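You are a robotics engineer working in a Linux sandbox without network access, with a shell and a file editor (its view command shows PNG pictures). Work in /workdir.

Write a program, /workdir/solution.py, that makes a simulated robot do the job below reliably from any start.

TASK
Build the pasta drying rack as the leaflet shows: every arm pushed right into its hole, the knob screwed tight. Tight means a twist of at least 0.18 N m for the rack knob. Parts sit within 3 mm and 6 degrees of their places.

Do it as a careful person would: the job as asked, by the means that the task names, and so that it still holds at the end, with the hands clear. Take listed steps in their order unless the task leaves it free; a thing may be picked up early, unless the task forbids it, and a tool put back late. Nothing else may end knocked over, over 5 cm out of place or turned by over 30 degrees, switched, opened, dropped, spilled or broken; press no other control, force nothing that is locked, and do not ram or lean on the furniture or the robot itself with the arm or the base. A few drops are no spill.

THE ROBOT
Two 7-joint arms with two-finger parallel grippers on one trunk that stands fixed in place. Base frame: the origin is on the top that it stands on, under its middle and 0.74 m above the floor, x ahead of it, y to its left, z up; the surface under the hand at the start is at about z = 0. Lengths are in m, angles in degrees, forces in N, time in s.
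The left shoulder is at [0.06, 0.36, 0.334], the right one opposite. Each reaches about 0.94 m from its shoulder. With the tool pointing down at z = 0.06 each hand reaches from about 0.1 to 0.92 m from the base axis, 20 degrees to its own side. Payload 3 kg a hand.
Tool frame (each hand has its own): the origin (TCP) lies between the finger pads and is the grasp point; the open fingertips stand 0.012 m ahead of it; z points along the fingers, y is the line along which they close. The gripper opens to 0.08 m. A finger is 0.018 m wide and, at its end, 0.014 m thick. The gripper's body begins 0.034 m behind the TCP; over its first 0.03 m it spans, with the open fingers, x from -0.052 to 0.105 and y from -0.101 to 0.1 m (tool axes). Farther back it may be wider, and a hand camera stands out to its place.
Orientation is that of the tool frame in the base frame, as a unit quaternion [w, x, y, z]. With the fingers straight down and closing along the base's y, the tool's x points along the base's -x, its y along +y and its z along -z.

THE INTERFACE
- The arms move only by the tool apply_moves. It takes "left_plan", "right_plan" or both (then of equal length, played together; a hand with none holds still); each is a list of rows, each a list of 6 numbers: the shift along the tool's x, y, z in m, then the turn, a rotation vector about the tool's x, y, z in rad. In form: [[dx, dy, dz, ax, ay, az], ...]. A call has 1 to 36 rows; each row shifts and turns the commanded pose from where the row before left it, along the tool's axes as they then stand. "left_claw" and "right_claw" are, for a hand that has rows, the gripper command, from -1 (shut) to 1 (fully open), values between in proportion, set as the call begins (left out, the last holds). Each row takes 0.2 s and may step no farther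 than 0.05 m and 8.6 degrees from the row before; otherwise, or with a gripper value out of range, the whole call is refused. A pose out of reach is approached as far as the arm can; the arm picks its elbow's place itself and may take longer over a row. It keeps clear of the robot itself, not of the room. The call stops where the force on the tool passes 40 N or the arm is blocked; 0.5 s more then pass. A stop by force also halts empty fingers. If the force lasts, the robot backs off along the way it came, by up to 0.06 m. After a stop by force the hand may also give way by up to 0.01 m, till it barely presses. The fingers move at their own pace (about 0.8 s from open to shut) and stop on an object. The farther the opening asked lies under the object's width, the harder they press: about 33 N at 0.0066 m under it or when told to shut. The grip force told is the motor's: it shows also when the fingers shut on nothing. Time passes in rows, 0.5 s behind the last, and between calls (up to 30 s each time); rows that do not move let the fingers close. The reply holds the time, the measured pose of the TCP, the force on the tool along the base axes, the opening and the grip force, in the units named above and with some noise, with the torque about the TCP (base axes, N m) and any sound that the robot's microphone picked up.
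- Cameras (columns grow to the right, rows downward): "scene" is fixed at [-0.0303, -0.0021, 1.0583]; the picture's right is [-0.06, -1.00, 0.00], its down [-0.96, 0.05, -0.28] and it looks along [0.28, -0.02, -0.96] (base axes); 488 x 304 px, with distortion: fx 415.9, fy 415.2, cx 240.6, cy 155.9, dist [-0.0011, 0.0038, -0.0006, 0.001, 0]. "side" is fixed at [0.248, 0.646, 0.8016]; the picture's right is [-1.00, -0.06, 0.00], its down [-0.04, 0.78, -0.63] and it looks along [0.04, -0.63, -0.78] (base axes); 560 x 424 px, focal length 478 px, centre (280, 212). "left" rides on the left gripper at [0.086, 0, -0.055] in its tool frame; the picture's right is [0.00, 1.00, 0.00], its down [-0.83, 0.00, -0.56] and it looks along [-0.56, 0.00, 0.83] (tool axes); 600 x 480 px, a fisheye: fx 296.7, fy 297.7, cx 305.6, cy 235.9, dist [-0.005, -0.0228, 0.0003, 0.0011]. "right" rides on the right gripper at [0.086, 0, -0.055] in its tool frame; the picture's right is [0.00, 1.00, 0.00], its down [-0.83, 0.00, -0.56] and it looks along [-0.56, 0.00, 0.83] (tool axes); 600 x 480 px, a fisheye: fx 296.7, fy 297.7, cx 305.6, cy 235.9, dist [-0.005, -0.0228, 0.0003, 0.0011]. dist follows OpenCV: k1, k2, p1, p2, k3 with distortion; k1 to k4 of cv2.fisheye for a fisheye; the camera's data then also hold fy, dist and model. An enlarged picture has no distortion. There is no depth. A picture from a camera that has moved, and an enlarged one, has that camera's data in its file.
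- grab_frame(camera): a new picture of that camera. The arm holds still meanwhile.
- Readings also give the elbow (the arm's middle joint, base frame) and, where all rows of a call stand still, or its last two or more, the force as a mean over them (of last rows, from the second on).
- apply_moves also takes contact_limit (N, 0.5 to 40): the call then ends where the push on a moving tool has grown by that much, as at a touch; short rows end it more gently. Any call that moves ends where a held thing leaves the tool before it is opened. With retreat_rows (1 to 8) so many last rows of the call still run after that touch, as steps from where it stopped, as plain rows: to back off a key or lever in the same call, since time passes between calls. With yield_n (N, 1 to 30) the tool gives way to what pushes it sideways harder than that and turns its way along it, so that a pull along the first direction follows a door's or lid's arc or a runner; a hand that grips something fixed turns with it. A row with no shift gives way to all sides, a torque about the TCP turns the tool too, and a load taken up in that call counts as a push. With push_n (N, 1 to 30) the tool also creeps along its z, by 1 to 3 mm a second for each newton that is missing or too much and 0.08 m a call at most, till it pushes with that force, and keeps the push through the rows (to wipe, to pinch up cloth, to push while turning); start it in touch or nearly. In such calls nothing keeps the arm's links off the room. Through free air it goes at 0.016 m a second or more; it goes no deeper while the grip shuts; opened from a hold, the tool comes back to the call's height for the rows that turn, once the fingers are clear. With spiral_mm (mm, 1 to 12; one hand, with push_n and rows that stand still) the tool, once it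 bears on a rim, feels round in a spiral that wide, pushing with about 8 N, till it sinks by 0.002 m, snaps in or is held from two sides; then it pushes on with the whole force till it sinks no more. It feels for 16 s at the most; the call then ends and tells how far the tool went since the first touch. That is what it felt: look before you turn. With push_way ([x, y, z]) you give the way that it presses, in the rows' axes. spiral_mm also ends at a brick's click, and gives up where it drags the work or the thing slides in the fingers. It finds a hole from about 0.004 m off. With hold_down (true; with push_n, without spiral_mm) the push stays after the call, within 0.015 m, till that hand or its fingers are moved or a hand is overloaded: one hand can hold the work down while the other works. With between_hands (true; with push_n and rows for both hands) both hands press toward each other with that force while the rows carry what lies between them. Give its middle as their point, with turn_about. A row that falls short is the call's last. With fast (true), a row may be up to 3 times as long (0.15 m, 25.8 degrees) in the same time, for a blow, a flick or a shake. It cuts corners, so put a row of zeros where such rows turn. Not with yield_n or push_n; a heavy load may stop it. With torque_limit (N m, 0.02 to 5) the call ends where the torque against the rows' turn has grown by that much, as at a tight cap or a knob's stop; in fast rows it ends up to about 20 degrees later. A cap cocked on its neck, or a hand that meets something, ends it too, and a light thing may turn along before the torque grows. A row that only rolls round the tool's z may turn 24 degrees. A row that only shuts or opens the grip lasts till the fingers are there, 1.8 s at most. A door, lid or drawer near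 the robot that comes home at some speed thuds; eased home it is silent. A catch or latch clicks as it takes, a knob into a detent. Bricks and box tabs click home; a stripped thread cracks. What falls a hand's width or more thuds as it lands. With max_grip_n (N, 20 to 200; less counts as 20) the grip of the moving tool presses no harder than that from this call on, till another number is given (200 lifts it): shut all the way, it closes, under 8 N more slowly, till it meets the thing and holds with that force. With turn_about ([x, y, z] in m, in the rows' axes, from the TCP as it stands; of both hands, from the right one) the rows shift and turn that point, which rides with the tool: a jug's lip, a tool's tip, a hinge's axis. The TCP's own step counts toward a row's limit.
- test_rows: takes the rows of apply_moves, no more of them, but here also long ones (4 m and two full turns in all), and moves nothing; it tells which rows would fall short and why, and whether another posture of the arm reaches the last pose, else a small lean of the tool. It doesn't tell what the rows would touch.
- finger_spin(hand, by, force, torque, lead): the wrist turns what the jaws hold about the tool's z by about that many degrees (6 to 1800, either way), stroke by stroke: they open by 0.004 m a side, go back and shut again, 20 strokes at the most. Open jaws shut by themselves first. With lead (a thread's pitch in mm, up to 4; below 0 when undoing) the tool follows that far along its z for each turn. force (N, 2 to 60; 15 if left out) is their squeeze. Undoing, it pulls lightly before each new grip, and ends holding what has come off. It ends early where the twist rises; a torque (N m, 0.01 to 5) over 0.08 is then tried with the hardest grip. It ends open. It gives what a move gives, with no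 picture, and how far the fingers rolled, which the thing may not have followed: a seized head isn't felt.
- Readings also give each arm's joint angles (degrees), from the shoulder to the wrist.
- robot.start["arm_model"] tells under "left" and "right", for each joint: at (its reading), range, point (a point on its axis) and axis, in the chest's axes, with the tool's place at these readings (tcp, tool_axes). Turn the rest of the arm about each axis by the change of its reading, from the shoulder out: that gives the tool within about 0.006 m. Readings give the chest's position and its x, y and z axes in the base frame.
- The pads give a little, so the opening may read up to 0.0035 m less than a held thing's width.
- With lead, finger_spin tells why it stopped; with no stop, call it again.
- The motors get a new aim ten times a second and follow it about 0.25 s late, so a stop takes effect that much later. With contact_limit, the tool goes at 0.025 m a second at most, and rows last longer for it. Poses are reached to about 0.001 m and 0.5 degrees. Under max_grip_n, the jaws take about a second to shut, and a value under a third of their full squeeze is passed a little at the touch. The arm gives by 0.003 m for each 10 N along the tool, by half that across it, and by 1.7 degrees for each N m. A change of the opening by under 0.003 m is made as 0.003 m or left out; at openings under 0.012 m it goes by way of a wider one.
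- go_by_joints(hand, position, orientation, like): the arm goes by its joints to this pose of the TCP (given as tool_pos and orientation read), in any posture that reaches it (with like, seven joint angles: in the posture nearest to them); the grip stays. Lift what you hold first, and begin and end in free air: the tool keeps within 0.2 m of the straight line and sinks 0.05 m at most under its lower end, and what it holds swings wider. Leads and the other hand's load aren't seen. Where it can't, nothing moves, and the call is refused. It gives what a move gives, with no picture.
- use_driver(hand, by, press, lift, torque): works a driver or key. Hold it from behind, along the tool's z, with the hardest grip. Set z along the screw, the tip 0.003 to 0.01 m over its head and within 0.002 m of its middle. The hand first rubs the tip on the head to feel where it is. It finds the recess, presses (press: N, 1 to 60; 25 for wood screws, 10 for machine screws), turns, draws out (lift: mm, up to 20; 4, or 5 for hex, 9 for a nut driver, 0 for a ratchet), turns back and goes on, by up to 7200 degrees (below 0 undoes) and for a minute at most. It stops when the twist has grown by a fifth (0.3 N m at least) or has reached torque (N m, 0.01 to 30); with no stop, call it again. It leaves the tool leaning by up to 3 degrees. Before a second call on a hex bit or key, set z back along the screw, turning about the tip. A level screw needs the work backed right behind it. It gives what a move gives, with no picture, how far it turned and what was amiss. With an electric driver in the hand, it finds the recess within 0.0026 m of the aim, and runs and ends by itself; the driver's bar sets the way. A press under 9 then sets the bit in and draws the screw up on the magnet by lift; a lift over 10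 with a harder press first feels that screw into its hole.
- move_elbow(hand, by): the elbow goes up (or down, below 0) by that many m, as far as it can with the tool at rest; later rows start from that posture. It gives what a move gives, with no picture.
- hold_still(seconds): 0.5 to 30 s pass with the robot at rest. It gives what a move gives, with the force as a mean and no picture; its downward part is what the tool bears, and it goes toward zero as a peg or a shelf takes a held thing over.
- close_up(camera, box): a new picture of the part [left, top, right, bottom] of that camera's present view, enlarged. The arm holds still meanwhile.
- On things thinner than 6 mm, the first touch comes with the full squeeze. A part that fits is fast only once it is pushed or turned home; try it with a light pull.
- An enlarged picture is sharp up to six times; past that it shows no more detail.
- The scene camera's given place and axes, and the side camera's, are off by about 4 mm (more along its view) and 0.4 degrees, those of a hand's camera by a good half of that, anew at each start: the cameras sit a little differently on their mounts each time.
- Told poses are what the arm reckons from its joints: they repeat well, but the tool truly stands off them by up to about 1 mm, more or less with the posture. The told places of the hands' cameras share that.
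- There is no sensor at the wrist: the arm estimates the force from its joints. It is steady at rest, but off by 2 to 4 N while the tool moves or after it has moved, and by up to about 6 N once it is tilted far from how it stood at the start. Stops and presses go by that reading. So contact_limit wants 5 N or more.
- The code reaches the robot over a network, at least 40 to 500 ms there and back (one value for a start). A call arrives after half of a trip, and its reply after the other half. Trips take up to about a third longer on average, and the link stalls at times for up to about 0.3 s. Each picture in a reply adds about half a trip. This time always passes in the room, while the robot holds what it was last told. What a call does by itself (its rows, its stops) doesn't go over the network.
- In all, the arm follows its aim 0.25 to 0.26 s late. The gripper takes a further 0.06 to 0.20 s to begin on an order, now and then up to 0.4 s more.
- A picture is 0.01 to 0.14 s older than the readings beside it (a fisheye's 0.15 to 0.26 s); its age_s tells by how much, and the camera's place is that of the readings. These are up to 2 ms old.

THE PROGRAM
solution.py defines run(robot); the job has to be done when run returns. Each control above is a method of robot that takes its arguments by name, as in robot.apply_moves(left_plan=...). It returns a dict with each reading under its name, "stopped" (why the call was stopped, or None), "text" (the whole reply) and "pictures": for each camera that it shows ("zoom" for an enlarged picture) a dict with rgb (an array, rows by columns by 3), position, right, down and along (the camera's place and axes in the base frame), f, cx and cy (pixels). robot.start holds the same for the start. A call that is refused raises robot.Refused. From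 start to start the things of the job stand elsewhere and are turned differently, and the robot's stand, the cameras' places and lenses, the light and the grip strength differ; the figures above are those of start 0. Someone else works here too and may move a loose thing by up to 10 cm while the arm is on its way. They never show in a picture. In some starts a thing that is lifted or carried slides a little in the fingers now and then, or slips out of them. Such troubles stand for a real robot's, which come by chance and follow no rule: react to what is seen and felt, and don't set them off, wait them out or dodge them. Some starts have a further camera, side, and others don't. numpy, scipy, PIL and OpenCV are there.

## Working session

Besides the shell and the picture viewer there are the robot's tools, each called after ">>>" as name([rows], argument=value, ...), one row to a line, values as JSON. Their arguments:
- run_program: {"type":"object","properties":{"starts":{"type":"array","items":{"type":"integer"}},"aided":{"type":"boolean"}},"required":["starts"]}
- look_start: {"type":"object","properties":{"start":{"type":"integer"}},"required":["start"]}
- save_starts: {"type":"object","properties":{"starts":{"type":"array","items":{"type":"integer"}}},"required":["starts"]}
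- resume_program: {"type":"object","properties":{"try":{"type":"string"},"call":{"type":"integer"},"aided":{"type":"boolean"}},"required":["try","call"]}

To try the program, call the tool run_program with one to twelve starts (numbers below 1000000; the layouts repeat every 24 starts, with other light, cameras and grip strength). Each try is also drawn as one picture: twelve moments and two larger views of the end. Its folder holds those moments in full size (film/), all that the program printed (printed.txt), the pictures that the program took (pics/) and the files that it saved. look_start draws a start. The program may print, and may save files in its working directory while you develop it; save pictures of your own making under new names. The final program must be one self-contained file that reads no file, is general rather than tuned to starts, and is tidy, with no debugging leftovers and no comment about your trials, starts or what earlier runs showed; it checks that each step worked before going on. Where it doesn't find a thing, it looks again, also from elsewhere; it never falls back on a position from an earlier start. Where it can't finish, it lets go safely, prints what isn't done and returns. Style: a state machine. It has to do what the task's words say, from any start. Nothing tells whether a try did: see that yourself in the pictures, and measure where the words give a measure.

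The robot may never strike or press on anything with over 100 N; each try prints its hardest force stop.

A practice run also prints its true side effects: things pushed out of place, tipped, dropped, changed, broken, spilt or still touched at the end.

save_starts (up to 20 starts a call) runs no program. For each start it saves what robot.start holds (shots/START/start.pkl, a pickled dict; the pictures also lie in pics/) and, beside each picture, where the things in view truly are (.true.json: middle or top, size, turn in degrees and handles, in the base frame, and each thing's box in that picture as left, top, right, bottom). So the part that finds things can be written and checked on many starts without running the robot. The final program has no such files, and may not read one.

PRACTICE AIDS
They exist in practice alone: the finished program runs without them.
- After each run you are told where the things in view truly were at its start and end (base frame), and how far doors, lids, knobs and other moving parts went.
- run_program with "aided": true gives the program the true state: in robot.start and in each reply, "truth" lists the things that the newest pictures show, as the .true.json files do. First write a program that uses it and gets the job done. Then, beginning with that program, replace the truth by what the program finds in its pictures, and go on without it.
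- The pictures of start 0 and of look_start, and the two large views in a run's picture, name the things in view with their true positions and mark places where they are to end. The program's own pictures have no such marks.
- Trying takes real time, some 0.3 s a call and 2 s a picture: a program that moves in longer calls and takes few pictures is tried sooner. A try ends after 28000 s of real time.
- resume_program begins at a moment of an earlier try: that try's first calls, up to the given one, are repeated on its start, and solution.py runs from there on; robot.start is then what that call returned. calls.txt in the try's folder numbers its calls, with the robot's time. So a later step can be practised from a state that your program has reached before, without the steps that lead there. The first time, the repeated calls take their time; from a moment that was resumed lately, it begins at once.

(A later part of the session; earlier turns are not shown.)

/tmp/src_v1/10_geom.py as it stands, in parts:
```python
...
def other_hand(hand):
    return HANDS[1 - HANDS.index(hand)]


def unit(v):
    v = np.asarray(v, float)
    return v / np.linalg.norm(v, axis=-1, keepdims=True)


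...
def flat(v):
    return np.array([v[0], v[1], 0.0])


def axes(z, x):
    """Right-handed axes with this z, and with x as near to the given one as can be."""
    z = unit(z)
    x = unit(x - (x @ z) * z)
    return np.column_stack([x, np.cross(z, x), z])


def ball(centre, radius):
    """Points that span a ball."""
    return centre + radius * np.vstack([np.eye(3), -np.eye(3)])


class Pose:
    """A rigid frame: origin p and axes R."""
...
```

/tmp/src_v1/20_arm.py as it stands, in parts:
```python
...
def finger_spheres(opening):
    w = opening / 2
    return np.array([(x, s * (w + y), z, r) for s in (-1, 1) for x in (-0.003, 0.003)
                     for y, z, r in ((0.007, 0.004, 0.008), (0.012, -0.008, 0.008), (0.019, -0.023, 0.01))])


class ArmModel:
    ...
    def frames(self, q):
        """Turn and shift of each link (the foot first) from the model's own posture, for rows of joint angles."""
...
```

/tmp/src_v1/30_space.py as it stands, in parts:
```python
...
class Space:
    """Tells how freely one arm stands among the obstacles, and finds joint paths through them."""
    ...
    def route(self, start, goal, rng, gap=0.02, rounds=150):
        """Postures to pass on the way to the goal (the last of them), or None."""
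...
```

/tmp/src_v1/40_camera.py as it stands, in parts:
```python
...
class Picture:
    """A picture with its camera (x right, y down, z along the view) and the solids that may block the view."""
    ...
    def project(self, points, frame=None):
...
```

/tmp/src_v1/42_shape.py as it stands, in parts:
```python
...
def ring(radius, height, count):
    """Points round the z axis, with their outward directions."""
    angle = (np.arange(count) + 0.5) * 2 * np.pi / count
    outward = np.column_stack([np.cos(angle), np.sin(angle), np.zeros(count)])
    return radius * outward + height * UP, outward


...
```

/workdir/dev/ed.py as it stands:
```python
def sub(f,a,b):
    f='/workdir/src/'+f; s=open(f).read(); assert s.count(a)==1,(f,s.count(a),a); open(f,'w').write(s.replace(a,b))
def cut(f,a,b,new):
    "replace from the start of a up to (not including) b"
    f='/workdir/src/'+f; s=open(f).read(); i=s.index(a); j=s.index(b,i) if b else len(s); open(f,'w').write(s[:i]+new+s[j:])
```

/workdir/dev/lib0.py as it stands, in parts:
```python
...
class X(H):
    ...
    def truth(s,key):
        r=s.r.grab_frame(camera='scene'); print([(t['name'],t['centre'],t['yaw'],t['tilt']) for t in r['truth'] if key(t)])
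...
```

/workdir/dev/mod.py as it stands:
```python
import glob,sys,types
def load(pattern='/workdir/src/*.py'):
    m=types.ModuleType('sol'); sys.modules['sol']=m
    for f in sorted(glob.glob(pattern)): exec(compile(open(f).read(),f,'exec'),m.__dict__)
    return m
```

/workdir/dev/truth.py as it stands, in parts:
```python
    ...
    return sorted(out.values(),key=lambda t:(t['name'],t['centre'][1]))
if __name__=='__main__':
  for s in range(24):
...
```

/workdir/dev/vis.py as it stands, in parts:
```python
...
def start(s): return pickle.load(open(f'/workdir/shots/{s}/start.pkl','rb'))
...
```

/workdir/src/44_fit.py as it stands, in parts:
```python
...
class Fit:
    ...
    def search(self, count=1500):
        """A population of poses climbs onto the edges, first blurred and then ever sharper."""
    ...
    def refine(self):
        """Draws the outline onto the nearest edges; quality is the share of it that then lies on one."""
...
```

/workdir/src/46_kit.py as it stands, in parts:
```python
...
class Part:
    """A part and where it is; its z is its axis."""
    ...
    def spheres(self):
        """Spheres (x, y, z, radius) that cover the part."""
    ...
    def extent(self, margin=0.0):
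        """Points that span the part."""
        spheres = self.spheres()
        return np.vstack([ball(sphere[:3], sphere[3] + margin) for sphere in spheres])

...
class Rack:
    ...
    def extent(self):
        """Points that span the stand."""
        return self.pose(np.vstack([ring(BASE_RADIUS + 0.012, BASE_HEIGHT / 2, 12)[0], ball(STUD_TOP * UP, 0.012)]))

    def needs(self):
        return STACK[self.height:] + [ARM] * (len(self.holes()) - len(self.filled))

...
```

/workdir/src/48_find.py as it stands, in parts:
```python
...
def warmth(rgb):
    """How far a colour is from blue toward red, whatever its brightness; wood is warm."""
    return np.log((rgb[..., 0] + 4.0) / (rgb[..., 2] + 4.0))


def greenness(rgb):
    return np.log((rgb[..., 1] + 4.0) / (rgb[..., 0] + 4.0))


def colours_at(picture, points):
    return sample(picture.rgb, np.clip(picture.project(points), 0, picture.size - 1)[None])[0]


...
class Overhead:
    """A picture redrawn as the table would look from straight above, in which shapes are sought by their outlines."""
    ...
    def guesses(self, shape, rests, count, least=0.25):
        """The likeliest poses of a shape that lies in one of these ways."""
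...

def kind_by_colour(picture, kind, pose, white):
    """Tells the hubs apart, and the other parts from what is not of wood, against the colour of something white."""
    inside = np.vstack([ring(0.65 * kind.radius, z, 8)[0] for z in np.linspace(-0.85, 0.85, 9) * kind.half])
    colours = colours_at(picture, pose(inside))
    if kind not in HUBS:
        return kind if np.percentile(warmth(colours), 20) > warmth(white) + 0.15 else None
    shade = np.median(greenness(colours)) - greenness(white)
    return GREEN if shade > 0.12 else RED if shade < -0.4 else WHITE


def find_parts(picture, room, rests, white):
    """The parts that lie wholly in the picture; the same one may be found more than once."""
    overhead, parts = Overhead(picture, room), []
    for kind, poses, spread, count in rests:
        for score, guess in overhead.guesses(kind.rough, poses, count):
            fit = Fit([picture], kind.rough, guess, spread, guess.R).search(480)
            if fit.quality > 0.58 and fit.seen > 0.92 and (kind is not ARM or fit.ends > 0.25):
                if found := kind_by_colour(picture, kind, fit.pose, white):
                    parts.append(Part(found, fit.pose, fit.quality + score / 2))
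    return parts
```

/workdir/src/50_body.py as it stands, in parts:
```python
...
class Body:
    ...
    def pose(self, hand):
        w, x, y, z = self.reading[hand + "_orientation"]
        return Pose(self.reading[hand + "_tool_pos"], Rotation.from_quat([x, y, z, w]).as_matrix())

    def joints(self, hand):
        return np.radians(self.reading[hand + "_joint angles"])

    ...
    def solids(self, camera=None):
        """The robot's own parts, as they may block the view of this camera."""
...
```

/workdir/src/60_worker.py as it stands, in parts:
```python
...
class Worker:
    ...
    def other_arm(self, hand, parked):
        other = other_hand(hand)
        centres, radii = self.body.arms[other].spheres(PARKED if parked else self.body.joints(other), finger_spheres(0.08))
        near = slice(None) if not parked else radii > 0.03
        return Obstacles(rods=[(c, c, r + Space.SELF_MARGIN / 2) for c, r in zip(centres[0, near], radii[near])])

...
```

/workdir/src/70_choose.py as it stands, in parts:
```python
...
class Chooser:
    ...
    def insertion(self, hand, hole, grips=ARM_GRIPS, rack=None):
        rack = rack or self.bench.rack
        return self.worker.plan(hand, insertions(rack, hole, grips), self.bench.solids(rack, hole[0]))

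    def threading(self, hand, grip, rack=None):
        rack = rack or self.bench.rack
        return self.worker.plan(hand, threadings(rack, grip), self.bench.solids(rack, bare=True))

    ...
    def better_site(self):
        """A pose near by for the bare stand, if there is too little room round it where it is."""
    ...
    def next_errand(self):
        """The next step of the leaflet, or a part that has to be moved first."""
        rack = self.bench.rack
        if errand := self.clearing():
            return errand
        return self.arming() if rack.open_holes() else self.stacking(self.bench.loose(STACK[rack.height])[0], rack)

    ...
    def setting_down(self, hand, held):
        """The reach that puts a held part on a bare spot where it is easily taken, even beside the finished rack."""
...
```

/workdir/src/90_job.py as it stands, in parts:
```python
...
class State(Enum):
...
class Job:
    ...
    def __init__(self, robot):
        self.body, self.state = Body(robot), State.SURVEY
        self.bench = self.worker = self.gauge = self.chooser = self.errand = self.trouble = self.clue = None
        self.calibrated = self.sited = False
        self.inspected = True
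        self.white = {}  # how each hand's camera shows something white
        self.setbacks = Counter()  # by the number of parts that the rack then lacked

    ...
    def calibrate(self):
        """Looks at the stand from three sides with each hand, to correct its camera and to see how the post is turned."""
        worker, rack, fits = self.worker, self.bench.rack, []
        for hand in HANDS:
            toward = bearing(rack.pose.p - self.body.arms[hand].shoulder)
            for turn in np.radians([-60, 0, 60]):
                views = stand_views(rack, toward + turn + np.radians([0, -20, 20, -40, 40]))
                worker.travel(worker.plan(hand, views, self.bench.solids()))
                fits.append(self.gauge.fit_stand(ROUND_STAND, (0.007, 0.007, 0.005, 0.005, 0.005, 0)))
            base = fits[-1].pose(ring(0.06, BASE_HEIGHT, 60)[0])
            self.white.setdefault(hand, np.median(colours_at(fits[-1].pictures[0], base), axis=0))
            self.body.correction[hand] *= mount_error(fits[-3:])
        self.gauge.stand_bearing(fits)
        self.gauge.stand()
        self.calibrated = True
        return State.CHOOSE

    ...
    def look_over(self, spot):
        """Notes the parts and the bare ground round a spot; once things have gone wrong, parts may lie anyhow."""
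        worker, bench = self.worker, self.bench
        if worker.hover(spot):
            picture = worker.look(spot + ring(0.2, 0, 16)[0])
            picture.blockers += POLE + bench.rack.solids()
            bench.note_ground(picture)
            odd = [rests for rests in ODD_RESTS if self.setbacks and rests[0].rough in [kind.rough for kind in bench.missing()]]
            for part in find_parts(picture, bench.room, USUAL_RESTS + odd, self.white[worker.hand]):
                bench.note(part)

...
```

```bash
cd /workdir && cat > dev/off.py <<'P'
"""offline helpers: load a checkpoint without a robot"""
import mod, pickle, gzip, glob, numpy as np, types, truth
m = mod.load()
class Fake:
    class Refused(Exception): pass
def load(path, s):
    class U(pickle.Unpickler):
        def persistent_load(self, t): return m.State[t[1]] if t[0] == 'state' else Fake() if t[0] == 'robot' else None if t[0] == 'none' else getattr(m, t[1])
        def find_class(self, module, name):
            return getattr(m, name) if hasattr(m, name) and not module.startswith(('numpy', 'collections', 'builtins')) else super().find_class(module, name)
    j = U(gzip.open(path, 'rb')).load()
    j.body.reading = dict(pickle.load(open(f'/workdir/shots/{s % 24}/start.pkl', 'rb')))
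    for h in m.HANDS: j.body.reading[h + '_joint angles'] = np.degrees(m.PARKED)
    return j
def bench_of(s):
    for d in sorted(glob.glob(f'/workdir/runs/*_start{s}'))[::-1]:
        f = glob.glob(d + '/k*_MOVE_STAND.pkl')
        if f: return load(sorted(f)[0], s)
def compare(j, s):
    T = truth.load(s % 24); out = []
    for p in j.bench.parts:
        t = min(T, key=lambda t: np.linalg.norm(np.array(t['centre']) - p.pose.p))
        d = (p.pose.p - t['centre']) * 1000
        ok = all(w in t['name'] for w in p.kind.name.split())
        tilt = np.degrees(p.tilt) if p.kind is not m.ARM else 0
        if not ok or np.abs(d).max() > 4 or (p.kind is not m.ARM and abs(tilt - t['tilt']) > 7): out.append(f"{p.kind.name} {p.pose.p.round(3)} vs {t['name']} d{d.round(1)} tilt {tilt:.0f}/{t['tilt']} q{p.quality:.2f}")
    return out
P
./py - <<'P'
from off import *
for s in range(15):
    j=bench_of(s)
    if j: print(s,len(j.bench.parts),compare(j,s))
for t in truth.load(13):
    if 'hub' in t['name']: print(t['name'],t['centre'],t['tilt'])
P
grep -v '  at \|  fit' runs/037_start13/log.txt | cut -c1-130 | head -12; ls runs/037_start13/pics | sed -n 30,42p
```

```text
0 18 ['arm [0.34  0.14  0.024] vs rack arm d[  0.  -39.6   0.3] tilt 0/0 q1.39', 'knob [ 0.195 -0.414  0.024] vs rack arm d[-140.7  -22.2    0.2] tilt 0/0 q1.19', 'arm [ 0.336 -0.433  0.022] vs rack arm d[ -0.3 -41.1  -1.9] tilt 0/0 q1.28']
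1 18 ['spacer [ 0.395 -0.111  0.018] vs rack spacer d[-0.8 -1.   6.9] tilt 1/0 q1.35', 'arm [0.39  0.189 0.025] vs rack arm d[  0.4 -40.9   0.8] tilt 0/0 q1.29', 'knob [ 0.25  -0.356  0.023] vs rack arm d[-139.6  -21.3   -1. ] tilt 1/0 q1.27', 'arm [ 0.391 -0.376  0.022] vs rack arm d[  1.  -41.2  -2.4] tilt 0/0 q1.12']
2 18 ['arm [0.389 0.039 0.023] vs rack arm d[ -1.  -41.3  -1. ] tilt 0/0 q1.33', 'arm [ 0.374 -0.362  0.02 ] vs rack arm d[-1.4 -1.4 -4.3] tilt 0/0 q1.20', 'arm [ 0.37  -0.322  0.019] vs rack arm d[-1.3 -1.  -4.5] tilt 0/0 q1.18', 'knob [ 0.249 -0.515  0.024] vs rack spacer d[-17.2 -57.8   5.2] tilt 2/0 q0.90', 'arm [ 0.39  -0.522  0.025] vs rack arm d[  3.9 -41.    0.9] tilt 0/0 q1.32']
3 18 ['spacer [ 0.427 -0.072  0.017] vs rack spacer d[-1.5  4.2  2.2] tilt 1/18 q1.26', 'arm [ 0.387 -0.126  0.02 ] vs rack arm d[-3.1 -1.  -4.1] tilt 0/0 q1.33', 'arm [0.388 0.24  0.023] vs rack arm d[ -2.1 -40.   -1.2] tilt 0/0 q1.37', 'knob [ 0.249 -0.306  0.024] vs rack arm d[-1.407e+02 -2.070e+01  1.000e-01] tilt 0/0 q1.13', 'arm [ 0.39  -0.325  0.022] vs rack arm d[ -0.5 -40.5  -1.8] tilt 0/0 q1.13']
4 18 ['arm [0.392 0.041 0.021] vs rack arm d[  1.9 -38.9  -2.8] tilt 0/0 q1.33', 'arm [0.391 0.123 0.02 ] vs rack arm d[ 1.3  2.6 -4.3] tilt 0/0 q1.34', 'arm [ 0.392 -0.525  0.024] vs rack arm d[  2.4 -40.1   0. ] tilt 0/0 q1.38', 'knob [ 0.216 -0.535  0.019] vs rack arm d[-173.7  -50.    -4.7] tilt 5/0 q1.16', 'red hub [0.109 0.111 0.018] vs red rack hub d[3.2 3.2 5.2] tilt 13/0 q1.35', 'white hub [0.086 0.215 0.023] vs white rack hub d[ 2.   2.6 10.4] tilt 7/0 q0.96']
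5 18 ['arm [ 0.366 -0.221  0.02 ] vs rack arm d[-1.5  1.8 -4.3] tilt 0/0 q1.27', 'arm [ 0.379 -0.423  0.023] vs rack arm d[  1.1 -40.4  -0.8] tilt 0/0 q1.20', 'knob [ 0.238 -0.411  0.022] vs rack spacer d[-23.7 -61.2   3.2] tilt 1/0 q1.30', 'white hub [0.247 0.332 0.018] vs white rack hub d[-0.8  1.6 -3. ] tilt 9/0 q0.97', 'arm [0.39  0.139 0.022] vs rack arm d[ -0.  -40.8  -1.8] tilt 0/0 q1.31']
6 18 ['arm [0.389 0.038 0.023] vs rack arm d[ -0.2 -39.8  -1.1] tilt 0/0 q1.32', 'spacer [ 0.213 -0.305  0.013] vs rack spacer d[-1.6  2.6 -3.4] tilt 9/23 q1.21', 'knob [ 0.281 -0.536  0.021] vs rack arm d[-113.4  -36.5   -2.8] tilt 1/0 q1.16', 'arm [ 0.398 -0.541  0.021] vs rack arm d[  4.2 -41.7  -2.7] tilt 0/0 q0.98']
7 18 ['arm [0.394 0.041 0.024] vs rack arm d[ -1.9 -39.    0.3] tilt 0/0 q1.31', 'knob [ 0.225 -0.506  0.025] vs rack arm d[-139.8  -16.1    0.5] tilt 1/0 q1.14', 'arm [ 0.365 -0.529  0.021] vs rack arm d[ -0.2 -39.3  -2.6] tilt 0/0 q1.05']
8 18 ['arm [0.34  0.041 0.022] vs rack arm d[ -0.1 -38.6  -1.5] tilt 0/0 q1.27', 'knob [ 0.203 -0.539  0.025] vs rack spacer d[  13.6 -105.1    5.8] tilt 0/0 q1.09', 'arm [ 0.339 -0.529  0.022] vs rack arm d[  2.4 -39.4  -1.6] tilt 0/0 q0.87']
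9 18 ['arm [0.391 0.14  0.024] vs rack arm d[  0.9 -39.9   0.2] tilt 0/0 q1.36', 'spacer [ 0.291 -0.167  0.015] vs rack spacer d[ 1.  -0.1  4. ] tilt 0/0 q1.37', 'knob [ 0.224 -0.441  0.023] vs rack spacer d[  -1.6 -126.6    4.1] tilt 3/0 q1.02', 'arm [ 0.391 -0.431  0.022] vs rack arm d[  1.1 -41.6  -1.5] tilt 0/0 q0.97']
10 18 ['arm [0.401 0.143 0.024] vs rack arm d[  0.  -40.5  -0.4] tilt 0/0 q1.31', 'knob [ 0.249 -0.41   0.022] vs rack spacer d[ -1.8 -79.7   3.3] tilt 0/0 q1.16', 'arm [ 0.39  -0.43   0.022] vs rack arm d[ -2.4 -40.7  -2.1] tilt 0/0 q1.06', 'arm [ 0.389 -0.227  0.019] vs rack arm d[-1.5  1.8 -4.8] tilt 0/0 q1.22']
11 18 ['arm [0.389 0.091 0.025] vs rack arm d[ -1.1 -39.1   0.6] tilt 0/0 q1.33', 'spacer [ 0.412 -0.213  0.018] vs rack spacer d[-1.5  1.   6.8] tilt 1/0 q1.34', 'spacer [ 0.215 -0.301  0.017] vs rack spacer d[-1.2 -1.9 -2.3] tilt 14/0 q1.29', 'knob [ 0.251 -0.454  0.022] vs rack arm d[-139.4  -19.2   -2.3] tilt 0/0 q1.06', 'arm [ 0.391 -0.473  0.022] vs rack arm d[  0.9 -38.4  -1.6] tilt 0/0 q1.15']
12 18 ['arm [0.39  0.14  0.024] vs rack arm d[  0.1 -39.7  -0. ] tilt 0/0 q1.38', 'arm [ 0.408 -0.239  0.02 ] vs rack arm d[ 1.4 -1.3 -4.2] tilt 0/0 q1.31', 'knob [ 0.257 -0.41   0.022] vs rack spacer d[ 16.7 -69.4   3. ] tilt 1/0 q1.28', 'arm [ 0.395 -0.438  0.023] vs rack arm d[ -2.7 -39.6  -1.5] tilt 0/0 q1.22', 'white hub [0.248 0.333 0.017] vs white rack hub d[-0.4  3.  -4.4] tilt 10/0 q1.05']
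14 18 ['knob [ 0.237 -0.629  0.022] vs rack spacer d[   9.8 -112.7    2.9] tilt 2/0 q1.19', 'arm [ 0.392 -0.628  0.022] vs rack arm d[ -1.3 -41.1  -2.2] tilt 0/0 q1.13', 'arm [ 0.391 -0.06   0.023] vs rack arm d[  0.6 -40.2  -0.9] tilt 0/0 q1.35']
green rack hub [0.248, 0.05, 0.021] 0
red rack hub [0.196, 0.134, 0.019] 13
white rack hub [0.248, 0.23, 0.021] 0
   12    7.0 c6 SURVEY -> FIND_STAND 0.745 -0.785 0.600 (np.float64(0.5100000000000003), np.float64(-0.3099999999999994), np.float
   19    7.0 c10 FIND_STAND -> CHOOSE 
   19    7.0 c10 CHOOSE -> CALIBRATE 
   72   39.8 c40 CALIBRATE -> CHOOSE {'left': ([-1.5, -2.4, 1.9], [-0.08, -0.16, -0.07]), 'right': ([1.8, -0.1, -4.8], [-0.1, -0.0
   72   39.8 c40 CHOOSE -> SEARCH 
  273  174.6 c110 SETBACK search no red hub is to be found
  273  174.6 c110 RECOVER -> CHOOSE 
  273  174.6 c110 CHOOSE -> SEARCH 
  399  294.9 c165 REFUSED go_by_joints it found no way there; nothing moved
  440  335.3 c186 SETBACK search no red hub is to be found
  440  335.3 c186 RECOVER -> CHOOSE 
  440  335.3 c186 CHOOSE -> SEARCH 
027_zoom.png
028_zoom.json
028_zoom.png
034_zoom.json
034_zoom.png
035_zoom.json
035_zoom.png
039_zoom.json
039_zoom.png
040_zoom.json
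040_zoom.png
043_zoom.json
043_zoom.png
```

```bash
cd /workdir && cat >> dev/off.py <<'P'
import json, cv2
def picture(run, n, j, hand=None):
    d = json.load(open(f'/workdir/runs/{run}/pics/{n:03d}_zoom.json')); d['rgb'] = cv2.imread(f'/workdir/runs/{run}/pics/{n:03d}_zoom.png')[..., ::-1].copy()
    return m.Picture(d, j.body.correction[hand] if hand else None)
P
grep '  at ' runs/037_start13/log.txt | cut -c14-80 | sed -n 7,16p; ./py - <<'P'
from off import *
j=load(sorted(glob.glob('runs/037_start13/k*_SEARCH.pkl'))[0],13)
ims=[]
import re
ats={int(x[0])+1:x[1] for x in re.findall(r'c(\d+)   at (\w+)',open('runs/037_start13/log.txt').read())}
T=np.array([0.196,0.134,0.019])
for n in [n for n in ats if 40<n<110]:
    p=picture('037_start13',n,j,ats[n])
    if not p.frames(T[None])[0]: continue
    o=m.Overhead(p,j.bench.room)
    print(n,ats[n],j.white[ats[n]])
    k,poses,spread,count=m.USUAL_RESTS[0]
    for score,g in o.guesses(k.rough,poses,count):
        f=m.Fit([p],k.rough,g,spread,g.R).search(480)
        kk=m.kind_by_colour(p,k,f.pose,j.white[ats[n]])
        print('   ',round(score,2),g.p.round(3),f.pose.p.round(3),round(f.quality,2),round(f.seen,2),kk.name)
    u,v=p.project(T).astype(int); ims.append(cv2.resize(cv2.getRectSubPix(p.rgb,(260,260),(float(u),float(v))),(400,400)))
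cv2.imwrite('dev/v.png',np.hstack(ims[:4])[...,::-1])
P
```

```text
c42   at right 0.82 [254.7, -29.9, 390.1] dq 0.0
c45   at right 0.93 [340.7, -254.9, 390.1] dq 0.0
c48   at right 0.27 [100.7, -205.0, 390.2] dq 2.0
c51   at right 0.58 [99.9, -15.1, 390.3] dq 3.0
c54   at right 0.61 [149.5, 124.5, 389.8] dq 5.0
c57   at right 0.91 [324.7, 89.4, 390.0] dq 1.0
c60   at right 0.86 [480.5, -114.4, 389.8] dq 2.0
c64   at right 0.84 [479.1, -205.4, 389.5] dq 3.0
c67   at right 0.96 [340.0, -444.8, 389.5] dq 1.0
c70   at right 0.22 [135.7, -480.3, 390.2] dq 1.0Traceback (most recent call last):
  File "<stdin>", line 8, in <module>
  File "/workdir/dev/off.py", line 30, in picture
    d = json.load(open(f'/workdir/runs/{run}/pics/{n:03d}_zoom.json')); d['rgb'] = cv2.imread(f'/workdir/runs/{run}/pics/{n:03d}_zoom.png')[..., ::-1].copy()
                  ~~~~^^^^^^^^^^^^^^^^^^^^^^^^^^^^^^^^^^^^^^^^^^^^^^^
FileNotFoundError: [Errno 2] No such file or directory: '/workdir/runs/037_start13/pics/046_zoom.json'
```

View /workdir/dev/v.png

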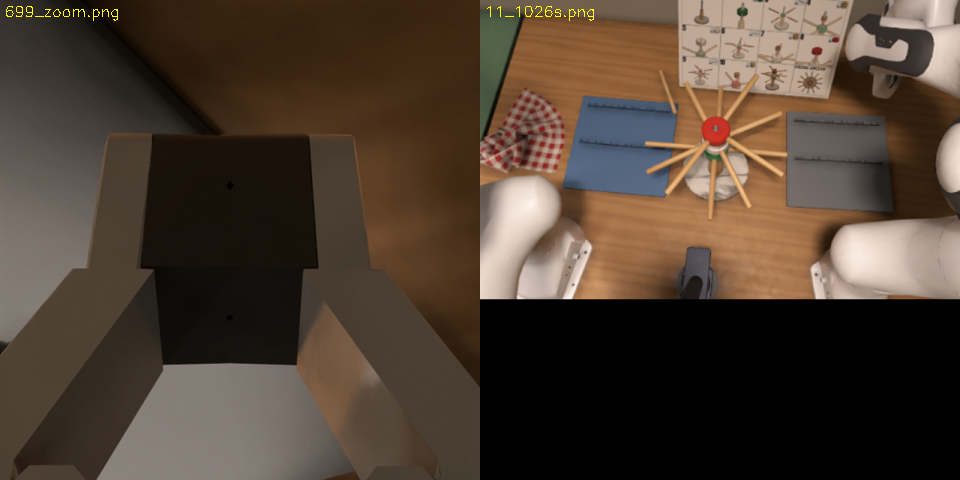

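```bash
cd /workdir && ls runs/037_start13/pics | grep png | tr '\n' ' ' | cut -c1-900; echo; ./py - <<'P'
from off import *
import os,re
j=load(sorted(glob.glob('runs/037_start13/k*_SEARCH.pkl'))[0],13)
ims=[]
ats={int(x[0])+1:x[1] for x in re.findall(r'c(\d+)   at (\w+)',open('runs/037_start13/log.txt').read())}
T=np.array([0.196,0.134,0.019])
for n in [n for n in ats if 40<n and os.path.exists(f'runs/037_start13/pics/{n:03d}_zoom.json')]:
    p=picture('037_start13',n,j,ats[n])
    if not p.frames(T[None])[0] or len(ims)>2: continue
    o=m.Overhead(p,j.bench.room)
    print(n,ats[n],j.white[ats[n]])
    k,poses,spread,count=m.USUAL_RESTS[0]
    for score,g in o.guesses(k.rough,poses,count):
        f=m.Fit([p],k.rough,g,spread,g.R).search(480)
        kk=m.kind_by_colour(p,k,f.pose,j.white[ats[n]])
        print('   ',round(score,2),g.p.round(3),f.pose.p.round(3),round(f.quality,2),round(f.seen,2),kk.name)
    u,v=p.project(T).astype(int); ims.append(cv2.resize(cv2.getRectSubPix(p.rgb,(260,260),(float(u),float(v))),(400,400)))
cv2.imwrite('dev/v.png',np.hstack(ims[:4])[...,::-1])
P
```

```text
000_left.png 000_right.png 000_scene.png 000_side.png 006_left.png 007_right.png 008_left.png 009_zoom.png 010_right.png 011_zoom.png 017_zoom.png 018_zoom.png 022_zoom.png 023_zoom.png 027_zoom.png 028_zoom.png 034_zoom.png 035_zoom.png 039_zoom.png 040_zoom.png 043_zoom.png 044_zoom.png 045_zoom.png 047_zoom.png 050_zoom.png 054_zoom.png 058_zoom.png 062_zoom.png 066_zoom.png 070_zoom.png 074_zoom.png 079_zoom.png 083_zoom.png 087_zoom.png 091_zoom.png 095_zoom.png 098_zoom.png 102_zoom.png 108_zoom.png 113_zoom.png 120_zoom.png 124_zoom.png 127_zoom.png 131_zoom.png 134_zoom.png 139_zoom.png 143_zoom.png 149_zoom.png 153_zoom.png 157_zoom.png 160_zoom.png 164_zoom.png 167_zoom.png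 171_zoom.png 174_zoom.png 178_zoom.png 181_zoom.png 184_zoom.png 188_zoom.png 192_zoom.png 197_zoom.png 209_zoom.png 212_zoom.png 216_zoom.png 219_zoom.png 222_zoom.png 227_zoom.png 231_zoom.png 240_zoom.png

160 right [83.5 64.  50.5]
    0.91 [0.248 0.048 0.017] [0.248 0.048 0.019] 0.95 1.0 green hub
    0.78 [0.193 0.133 0.017] [0.196 0.133 0.017] 0.85 1.0 red hub
    0.53 [0.249 0.23  0.017] [0.248 0.232 0.017] 0.72 1.0 green hub
    0.33 [ 0.273 -0.102  0.017] [ 0.269 -0.104  0.018] 0.23 1.0 white hub
209 right [83.5 64.  50.5]
    0.63 [0.195 0.136 0.017] [0.198 0.137 0.021] 0.84 0.87 red hub
    0.45 [0.25  0.233 0.017] [0.25  0.234 0.025] 0.83 1.0 green hub
    0.34 [0.277 0.494 0.017] [0.276 0.494 0.014] 0.37 0.88 white hub
    0.26 [0.165 0.367 0.017] [0.166 0.369 0.016] 0.22 1.0 white hub
251 left [171. 142. 122.]
    0.76 [0.192 0.137 0.017] [0.194 0.137 0.011] 0.8 1.0 red hub
    0.74 [0.247 0.051 0.017] [0.246 0.053 0.016] 0.77 1.0 green hub
    0.63 [0.246 0.231 0.017] [0.246 0.233 0.022] 0.69 1.0 white hub
    0.33 [0.232 0.038 0.017] [0.245 0.052 0.013] 0.81 1.0 green hub
```

```bash
cd /workdir && ./py - <<'P'
from off import *
j=load(sorted(glob.glob('runs/037_start13/k*_SEARCH.pkl'))[1],13)
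print([(p.kind.name,p.pose.p.round(3).tolist(),round(p.quality,2)) for p in j.bench.parts if p.kind is not m.ARM], j.white)
ims=[cv2.resize(cv2.imread(f'runs/037_start13/pics/{n:03d}_zoom.png'),(450,450)) for n in (39,47,160)]
cv2.imwrite('dev/v.png',np.hstack(ims))
for s in range(15):
    j=bench_of(s)
    if j: print(s,{h:(v.tolist(),round(float(m.greenness(v)),2),round(float(m.warmth(v)),2)) for h,v in j.white.items()})
P
```

```text
[('spacer', [0.223, -0.355, 0.017], np.float32(1.24)), ('spacer', [0.225, -0.288, 0.018], np.float32(1.2)), ('white hub', [0.195, 0.132, 0.021], np.float32(1.42)), ('green hub', [0.247, 0.047, 0.02], np.float32(1.39)), ('knob', [0.248, -0.512, 0.023], np.float32(1.21)), ('white hub', [0.246, 0.23, 0.021], np.float32(1.07))] {'left': array([171., 142., 122.]), 'right': array([83.5, 64. , 50.5])}
0 {'left': ([185.5, 163.5, 144.0], -0.12, 0.25), 'right': ([215.5, 181.0, 158.5], -0.17, 0.3)}
1 {'left': ([154.5, 133.0, 108.5], -0.15, 0.34), 'right': ([178.5, 167.0, 145.0], -0.07, 0.2)}
2 {'left': ([165.0, 145.0, 124.5], -0.13, 0.27), 'right': ([98.5, 74.5, 59.5], -0.27, 0.48)}
3 {'left': ([154.0, 131.0, 111.5], -0.16, 0.31), 'right': ([175.0, 150.0, 130.0], -0.15, 0.29)}
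4 {'left': ([184.0, 156.0, 128.0], -0.16, 0.35), 'right': ([101.5, 85.0, 68.0], -0.17, 0.38)}
5 {'left': ([146.5, 129.5, 114.0], -0.12, 0.24), 'right': ([108.5, 96.0, 86.0], -0.12, 0.22)}
6 {'left': ([159.0, 137.0, 116.0], -0.14, 0.31), 'right': ([89.0, 75.5, 62.0], -0.16, 0.34)}
7 {'left': ([190.0, 168.5, 147.5], -0.12, 0.25), 'right': ([98.0, 82.0, 71.0], -0.17, 0.31)}
8 {'left': ([171.5, 142.0, 120.5], -0.18, 0.34), 'right': ([126.0, 108.5, 90.0], -0.14, 0.32)}
9 {'left': ([157.0, 135.0, 113.5], -0.15, 0.31), 'right': ([144.0, 123.5, 101.0], -0.15, 0.34)}
10 {'left': ([153.0, 132.0, 111.5], -0.14, 0.31), 'right': ([150.5, 130.5, 110.5], -0.14, 0.3)}
11 {'left': ([174.5, 155.0, 131.0], -0.12, 0.28), 'right': ([166.5, 147.0, 123.5], -0.12, 0.29)}
12 {'left': ([167.0, 143.0, 121.5], -0.15, 0.31), 'right': ([159.0, 134.5, 113.0], -0.16, 0.33)}
14 {'left': ([73.5, 64.5, 54.5], -0.12, 0.28), 'right': ([115.5, 99.5, 85.0], -0.14, 0.29)}
```

View /workdir/dev/v.png

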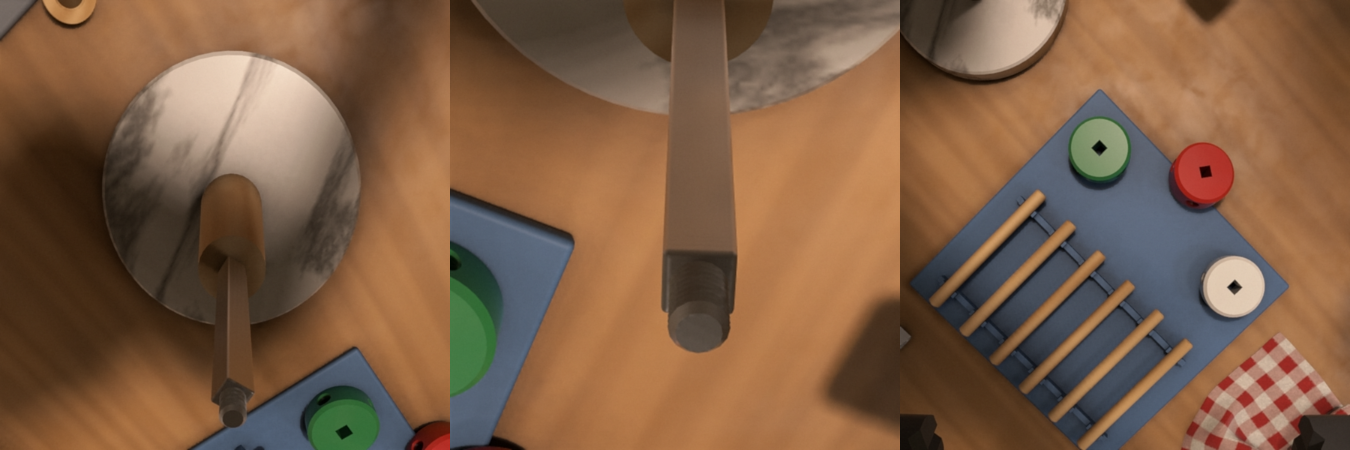

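```bash
cd /workdir && sed -n 48,52p runs/037_start13/calls.txt | cut -c1-160; cat runs/037_start13/pics/160_zoom.json | cut -c1-300; cat > /tmp/col.py <<'P'
from off import *
import os,re
rows={}
for s in range(15):
    d=sorted(glob.glob(f'runs/03[67]_start{s}'))[0]; run=d[5:]
    j=load(sorted(glob.glob(d+'/k*_SEARCH.pkl'))[0],s)
    first=int(sorted(glob.glob(d+'/k*_SEARCH.pkl'))[0].split('/k')[1][:4])
    last=sorted(glob.glob(d+'/k*_MOVE_STAND.pkl')); last=int(last[0].split('/k')[1][:4])+3 if last else 400
    for f in sorted(glob.glob(d+'/pics/*_zoom.json')):
        n=int(os.path.basename(f)[:3])
        if not first+3<n<=last: continue
        p=picture(run,n,j)
        for t in truth.load(s):
            if 'hub' not in t['name']: continue
            c=np.array(t['centre'])
            if not p.frames(m.ball(c,0.035)).all() or m.unit(p.frame.p-c)[2]<0.6: continue
            fit=m.Fit([p],m.PLAIN_HUB,m.Pose(c),(0.003,0.003,0.003,0.1,0.1,0)).search(480)
            if fit.quality<0.58: continue
            k=m.WHITE
            inside=np.vstack([m.ring(0.65*k.radius,z,8)[0] for z in np.linspace(-0.85,0.85,9)*k.half])
            col=m.colours_at(p,fit.pose(inside)); g=m.greenness(col)
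            rim=m.colours_at(p,fit.pose(m.ring(0.0272,0.0118,32)[0])); gr=m.greenness(rim)
            rows.setdefault(t['name'],[]).append([np.median(g),np.percentile(g,15),np.percentile(g,85),np.median(gr),np.percentile(gr,25),np.percentile(gr,75),s,n])
np.set_printoptions(suppress=True,precision=2,linewidth=150)
for k,v in rows.items():
    v=np.array(v); print(k,len(v)); print(np.percentile(v[:,:6],[0,5,50,95,100],axis=0).T)
P
./py /tmp/col.py
```

```text
48 57.7 s apply_moves
49 57.8 s close_up
50 62.2 s go_by_joints
51 63.4 s apply_moves
52 63.4 s close_up
{"position": [0.2914, 0.1251, 0.4798], "right": [-0.7093, 0.7049, -0.0002], "down": [0.702, 0.7065, 0.0894], "along": [0.0632, 0.0633, -0.996], "f": 642.1, "cx": 300.1, "cy": 378.5, "age_s": 0.18}
green rack hub 46
[[ 0.08  0.11  0.46  0.63  0.67]
 [-0.01  0.04  0.33  0.58  0.6 ]
 [ 0.12  0.16  0.5   0.69  0.72]
 [ 0.24  0.37  0.55  0.65  0.72]
 [ 0.05  0.11  0.41  0.59  0.62]
 [ 0.38  0.51  0.65  0.75  0.77]]
red rack hub 21
[[-1.27 -1.24 -0.99 -0.59 -0.59]
 [-1.33 -1.32 -1.05 -0.66 -0.66]
 [-1.23 -1.19 -0.94 -0.5  -0.5 ]
 [-1.5  -1.46 -1.37 -1.3  -1.24]
 [-1.58 -1.52 -1.46 -1.35 -1.34]
 [-1.43 -1.36 -1.25 -1.09 -1.08]]
white rack hub 24
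[[-0.16 -0.14 -0.11 -0.09 -0.09]
 [-0.17 -0.15 -0.12 -0.09 -0.09]
 [-0.15 -0.13 -0.1  -0.08 -0.08]
 [-0.17 -0.17 -0.12 -0.12 -0.11]
 [-0.2  -0.17 -0.13 -0.12 -0.12]
 [-0.17 -0.16 -0.11 -0.07 -0.06]]
```

```bash
cd /workdir && cat > /tmp/col2.py <<'P'
from off import *
import os,re
rows={}
for s in [0,1,2,3,4,5,6,7,8,9,10,11,12,14]:
    d=sorted(glob.glob(f'runs/03[67]_start{s}'))[0]; run=d[5:]
    j=bench_of(s)
    first=int(sorted(glob.glob(d+'/k*_SEARCH.pkl'))[0].split('/k')[1][:4])
    last=sorted(glob.glob(d+'/k*_MOVE_STAND.pkl')); last=int(last[0].split('/k')[1][:4])+3
    for f in sorted(glob.glob(d+'/pics/*_zoom.json')):
        n=int(os.path.basename(f)[:3])
        if not first+3<n<=last: continue
        p=picture(run,n,j)
        for t in j.bench.parts:
            k=t.kind
            if k in m.HUBS: continue
            if not p.frames(t.extent()).all() or m.unit(p.frame.p-t.pose.p)[2]<0.6: continue
            fit=m.Fit([p],k.shape,t.pose,(0.002,0.002,0.002,0.03,0.03,0),t.pose.R).refine()
            if fit.quality<0.58: continue
            inside=np.vstack([m.ring(0.65*k.radius,z,8)[0] for z in np.linspace(-0.85,0.85,9)*k.half])
            col=m.colours_at(p,fit.pose(inside)); g=m.warmth(col)
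            rows.setdefault(k.name,[]).append([np.percentile(g,20),np.median(g),np.median(m.greenness(col))])
np.set_printoptions(suppress=True,precision=2,linewidth=150)
for k,v in rows.items():
    v=np.array(v); print(k,len(v)); print(np.percentile(v,[0,2,50,95,100],axis=0).T)
P
./py /tmp/col2.py
```

```text
arm 174
[[ 0.6   0.63  0.77  0.88  1.13]
 [ 0.64  0.66  0.82  0.95  1.22]
 [-0.5  -0.44 -0.34 -0.28 -0.22]]
spacer 52
[[ 0.59  0.62  0.77  0.91  0.93]
 [ 0.63  0.66  0.83  1.01  1.04]
 [-0.43 -0.43 -0.34 -0.28 -0.23]]
knob 6
[[ 0.63  0.64  0.76  1.06  1.1 ]
 [ 0.67  0.69  0.81  1.13  1.17]
 [-0.48 -0.47 -0.35 -0.3  -0.29]]
```

```bash
cd /workdir && ./py - <<'P'
from ed import *
cut('48_find.py', "def kind_by_colour(", "def find_parts(", '''def kind_by_colour(picture, kind, pose):
    """Tells the hubs apart by their rims, which have no glare, and the other parts from what is not of wood."""
    if kind in HUBS:
        shade = np.median(greenness(colours_at(picture, pose(ring(kind.radius - 0.002, kind.half - 0.0015, 32)[0]))))
        return GREEN if shade > 0.08 else RED if shade < -0.65 else WHITE
    inside = np.vstack([ring(0.65 * kind.radius, z, 8)[0] for z in np.linspace(-0.85, 0.85, 9) * kind.half])
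    return kind if np.percentile(warmth(colours_at(picture, pose(inside))), 20) > 0.45 else None


''')
sub('48_find.py', "def find_parts(picture, room, rests, white):", "def find_parts(picture, room, rests):")
sub('48_find.py', "kind_by_colour(picture, kind, fit.pose, white)", "kind_by_colour(picture, kind, fit.pose)")
sub('90_job.py', """            base = fits[-1].pose(ring(0.06, BASE_HEIGHT, 60)[0])
            self.white.setdefault(hand, np.median(colours_at(fits[-1].pictures[0], base), axis=0))
""", "")
sub('90_job.py', """        self.white = {}  # how each hand's camera shows something white
""", "")
sub('90_job.py', "USUAL_RESTS + odd, self.white[worker.hand])", "USUAL_RESTS + odd)")
P
cat dev/ed.py; grep -n "def kind_by_colour" -A12 src/48_find.py | tail -5
cat > dev/sim.py <<'P'
"""plans a whole build without a robot"""
from off import *
import sys, time
def simulate(s, seed=0, verbose=False):
    j = bench_of(s); w, c, b, body = j.worker, j.chooser, j.bench, j.body; rack = b.rack
    w.rng = np.random.default_rng(seed); T = truth.load(s); notes = []; low = []; t0 = time.time(); stagings = 0
    def go(reach, what):
        if not reach: notes.append('NOREACH ' + what); return False
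        low.append((round(float(reach.score), 2), what))
        body.reading[m.other_hand(reach.hand) + '_joint angles'] = np.degrees(m.PARKED)
        riding = m.finger_spheres(0.04)
        if w.held: riding = np.vstack([riding, w.held.spheres()])
        space = m.Space(body.arms[reach.hand], b.solids() + m.HEADROOM + w.other_arm(reach.hand, False), riding)
        here = body.joints(reach.hand)
        if not (space.route(here, reach.posture, w.rng) or space.route(here, reach.posture, w.rng, 0.008)): notes.append('NOPATH ' + what)
        w.hand = reach.hand; body.reading[reach.hand + '_joint angles'] = np.degrees(reach.posture)
        return True
    site = c.better_site()
    if site: notes.append(f'stand {rack.pose.p[:2].round(3)}->{site.p[:2].round(3)}'); rack.pose = site
    fails = 0
    while rack.needs() and fails < 3 and stagings < 12:
        e = c.next_errand()
        if not e: fails += 1; notes.append(f'NONE h{rack.height} f{len(rack.filled)}'); continue
        name = f'{e.part.kind.name[:3]}{e.part.pose.p[:2].round(2)}{e.reach.hand[0]}'.replace(' ', ',')
        go(e.reach, 'take ' + name)
        t = min(T, key=lambda t: np.linalg.norm(np.array(t['centre']) - e.part.pose.p))
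        b.parts.remove(e.part); w.held = m.Part(e.part.kind, e.reach.way.grip)
        if verbose: print(name, e.then.name, e.hole, round(float(e.reach.score), 2))
        if e.then is m.State.SET_DOWN:
            r = c.setting_down(w.hand, w.held); stagings += 1
            if not go(r, 'set ' + name): break
            p = r.way.goal * w.held.pose; k = w.held.kind
            notes.append(f'stage {name}>{p.p[:2].round(2)}' + (f'tilt{np.degrees(m.Part(k, p).tilt):.0f}' if k is not m.ARM and m.Part(k, p).tilt > 0.1 else ''))
            p = m.Pose(m.flat(p.p) + (k.radius if k is m.ARM else k.half) * m.UP, m.axes(m.flat(p.z), m.UP) if k is m.ARM else None)
            b.parts.append(m.Part(k, p, handy=True))
        elif e.then is m.State.INSERT:
            if not go(c.insertion(w.hand, e.hole, [(w.held.pose, 0)]), f'ins{e.hole}'): break
            rack.filled.add(e.hole)
        else:
            if not go(c.threading(w.hand, w.held.pose), 'thread ' + name): break
            rack.height += 1
        w.held = None
    print(s, 'OK' if not rack.needs() else 'FAIL', f'{time.time()-t0:.0f}s', '; '.join(notes), '| low', sorted(low)[:3], flush=True)
if __name__ == '__main__':
    seed = int(sys.argv[1])
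    for s in sys.argv[2:]: simulate(int(s), seed, len(sys.argv) == 3)
P
(./py dev/sim.py 0 0 2 4 6 8 10 12 > /tmp/a.txt 2>&1 &) ; timeout 560 ./py dev/sim.py 0 1 3 5 7 9 11 14 > /tmp/b.txt 2>&1; sleep 5; cat /tmp/a.txt /tmp/b.txt
```

```text
def sub(f,a,b):
    f='/workdir/src/'+f; s=open(f).read(); assert s.count(a)==1,(f,s.count(a),a); open(f,'w').write(s.replace(a,b))
def cut(f,a,b,new):
    "replace from the start of a up to (not including) b"
    f='/workdir/src/'+f; s=open(f).read(); i=s.index(a); j=s.index(b,i) if b else len(s); open(f,'w').write(s[:i]+new+s[j:])
149-
150-def find_parts(picture, room, rests):
151-    """The parts that lie wholly in the picture; the same one may be found more than once."""
152-    overhead, parts = Overhead(picture, room), []
153-    for kind, poses, spread, count in rests:
0 FAIL 9s stage spa[,0.22,-0.2,]l>[0.5  0.25]; stage kno[,0.2,,-0.41]l>[0.48 0.52]; NONE h0 f0; NONE h0 f0; NONE h0 f0 | low [(-0.53, 'take kno[,0.2,,-0.41]l'), (0.31, 'take spa[,0.22,-0.2,]l'), (0.91, 'set kno[,0.2,,-0.41]l')]
2 OK 69s stand [ 0.341 -0.16 ]->[ 0.352 -0.161]; stage kno[,0.25,-0.51]r>[ 0.43 -0.61]; stage arm[,0.38,-0.4,]r>[ 0.58 -0.5 ] | low [(-0.15, 'take arm[,0.38,-0.4,]r'), (-0.04, 'take spa[,0.24,-0.39]l'), (0.17, 'take spa[,0.27,-0.46]r')]
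4 OK 48s stage spa[,0.29,-0.27]l>[0.46 0.56]; stage spa[,0.35,-0.28]r>[ 0.43 -0.61]; stage red[0.11,0.11]r>[ 0.53 -0.45]; stage kno[,0.22,-0.53]r>[ 0.38 -0.64] | low [(-0.3, 'ins(2, 2)'), (0.01, 'ins(0, 2)'), (0.19, 'take spa[,0.29,-0.27]l')]
6 OK 54s stage spa[,0.32,-0.3,]r>[ 0.43 -0.61]; stage kno[,0.28,-0.54]r>[ 0.51 -0.46] | low [(-0.62, 'take arm[,0.38,-0.38]r'), (0.08, 'take spa[,0.21,-0.31]l'), (0.26, 'take spa[,0.32,-0.3,]r')]
8 OK 60s stand [ 0.267 -0.135]->[ 0.272 -0.129]; stage spa[,0.25,-0.29]l>[0.46 0.56]; stage spa[,0.19,-0.43]r>[ 0.42 -0.64]; stage kno[,0.2,,-0.54]r>[ 0.46 -0.56]; stage arm[,0.33,-0.41]r>[ 0.34 -0.67] | low [(-0.68, 'take spa[,0.19,-0.43]r'), (-0.25, 'ins(0, 3)'), (-0.16, 'take spa[,0.25,-0.29]l')]
10 OK 34s stage spa[,0.23,-0.16]l>[0.5  0.47]; stage kno[,0.25,-0.41]l>[0.51 0.4 ] | low [(0.02, 'take kno[,0.25,-0.41]l'), (0.25, 'take whi[0.1,,0.15]r'), (0.29, 'take spa[,0.25,-0.33]l')]
12 OK 41s stage spa[,0.25,-0.17]l>[0.51 0.36]; stage red[0.05,0.13]r>[ 0.48 -0.52]; stage kno[,0.26,-0.41]r>[ 0.53 -0.36] | low [(-0.21, 'take red[0.05,0.13]r'), (-0.05, 'take kno[,0.26,-0.41]r'), (0.16, 'take spa[,0.24,-0.34]l')]
1 OK 53s stage spa[,0.31,-0.13]r>[ 0.5  -0.47]; stage red[0.21,0.35]r>[ 0.53 -0.39]; stage kno[,0.25,-0.36]l>[0.5  0.48] | low [(0.16, 'take red[0.21,0.35]r'), (0.31, 'ins(2, 1)'), (0.31, 'take whi[0.07,0.21]r')]
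3 OK 88s stage whi[0.19,0.41]r>[ 0.38 -0.67]; stage kno[,0.25,-0.31]l>[0.48 0.53]; NOPATH take red[0.05,0.21]r; NOPATH thread red[0.05,0.21]r | low [(-0.46, 'take whi[0.19,0.41]r'), (-0.11, 'take red[0.05,0.21]r'), (0.28, 'set whi[0.19,0.41]r')]
5 OK 68s stage spa[,0.22,-0.23]l>[0.5  0.48]; stage kno[,0.24,-0.41]r>[ 0.51 -0.35] | low [(-0.14, 'take gre[0.06,0.13]r'), (-0.12, 'take kno[,0.24,-0.41]r'), (-0.07, 'take arm[0.39,0.18]r')]
7 OK 46s stand [ 0.244 -0.108]->[ 0.272 -0.113]; stage spa[,0.29,-0.26]l>[0.46 0.56]; stage red[0.11,0.05]r>[ 0.42 -0.64]; stage kno[,0.23,-0.51]r>[ 0.51 -0.43] | low [(-0.12, 'take red[0.11,0.05]r'), (0.07, 'ins(2, 2)'), (0.21, 'take arm[,0.37,-0.33]l')]
9 OK 65s stage spa[,0.29,-0.17]l>[0.5  0.47]; stage kno[,0.22,-0.44]r>[ 0.51 -0.36]; NOPATH thread spa[,0.23,-0.31]l | low [(0.02, 'take spa[,0.23,-0.31]l'), (0.08, 'take kno[,0.22,-0.44]r'), (0.34, 'take arm[,0.39,-0.31]r')]
11 OK 43s stand [ 0.242 -0.101]->[ 0.288 -0.111]; stage spa[,0.41,-0.21]r>[ 0.46 -0.56]; stage spa[,0.21,-0.3,]l>[0.51 0.35]; stage kno[,0.25,-0.45]r>[ 0.51 -0.48] | low [(-0.02, 'ins(0, 3)'), (-0.0, 'take kno[,0.25,-0.45]r'), (0.24, 'ins(4, 2)')]
14 FAIL 27s stage whi[0.25,0.13]r>[0.26 0.04]; stage arm[,0.4,,-0.47]r>[ 0.58 -0.63]; stage arm[,0.4,,-0.51]r>[ 0.54 -0.74]; stage arm[,0.39,-0.02]r>[0.59 0.17]; stage arm[,0.39,-0.55]r>[0.58 0.28]; NOREACH set arm[0.39,0.02]r | low [(0.14, 'set arm[,0.39,-0.55]r'), (0.52, 'take arm[,0.4,,-0.43]r'), (0.59, 'take gre[,0.12,-0.08]l')]
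```

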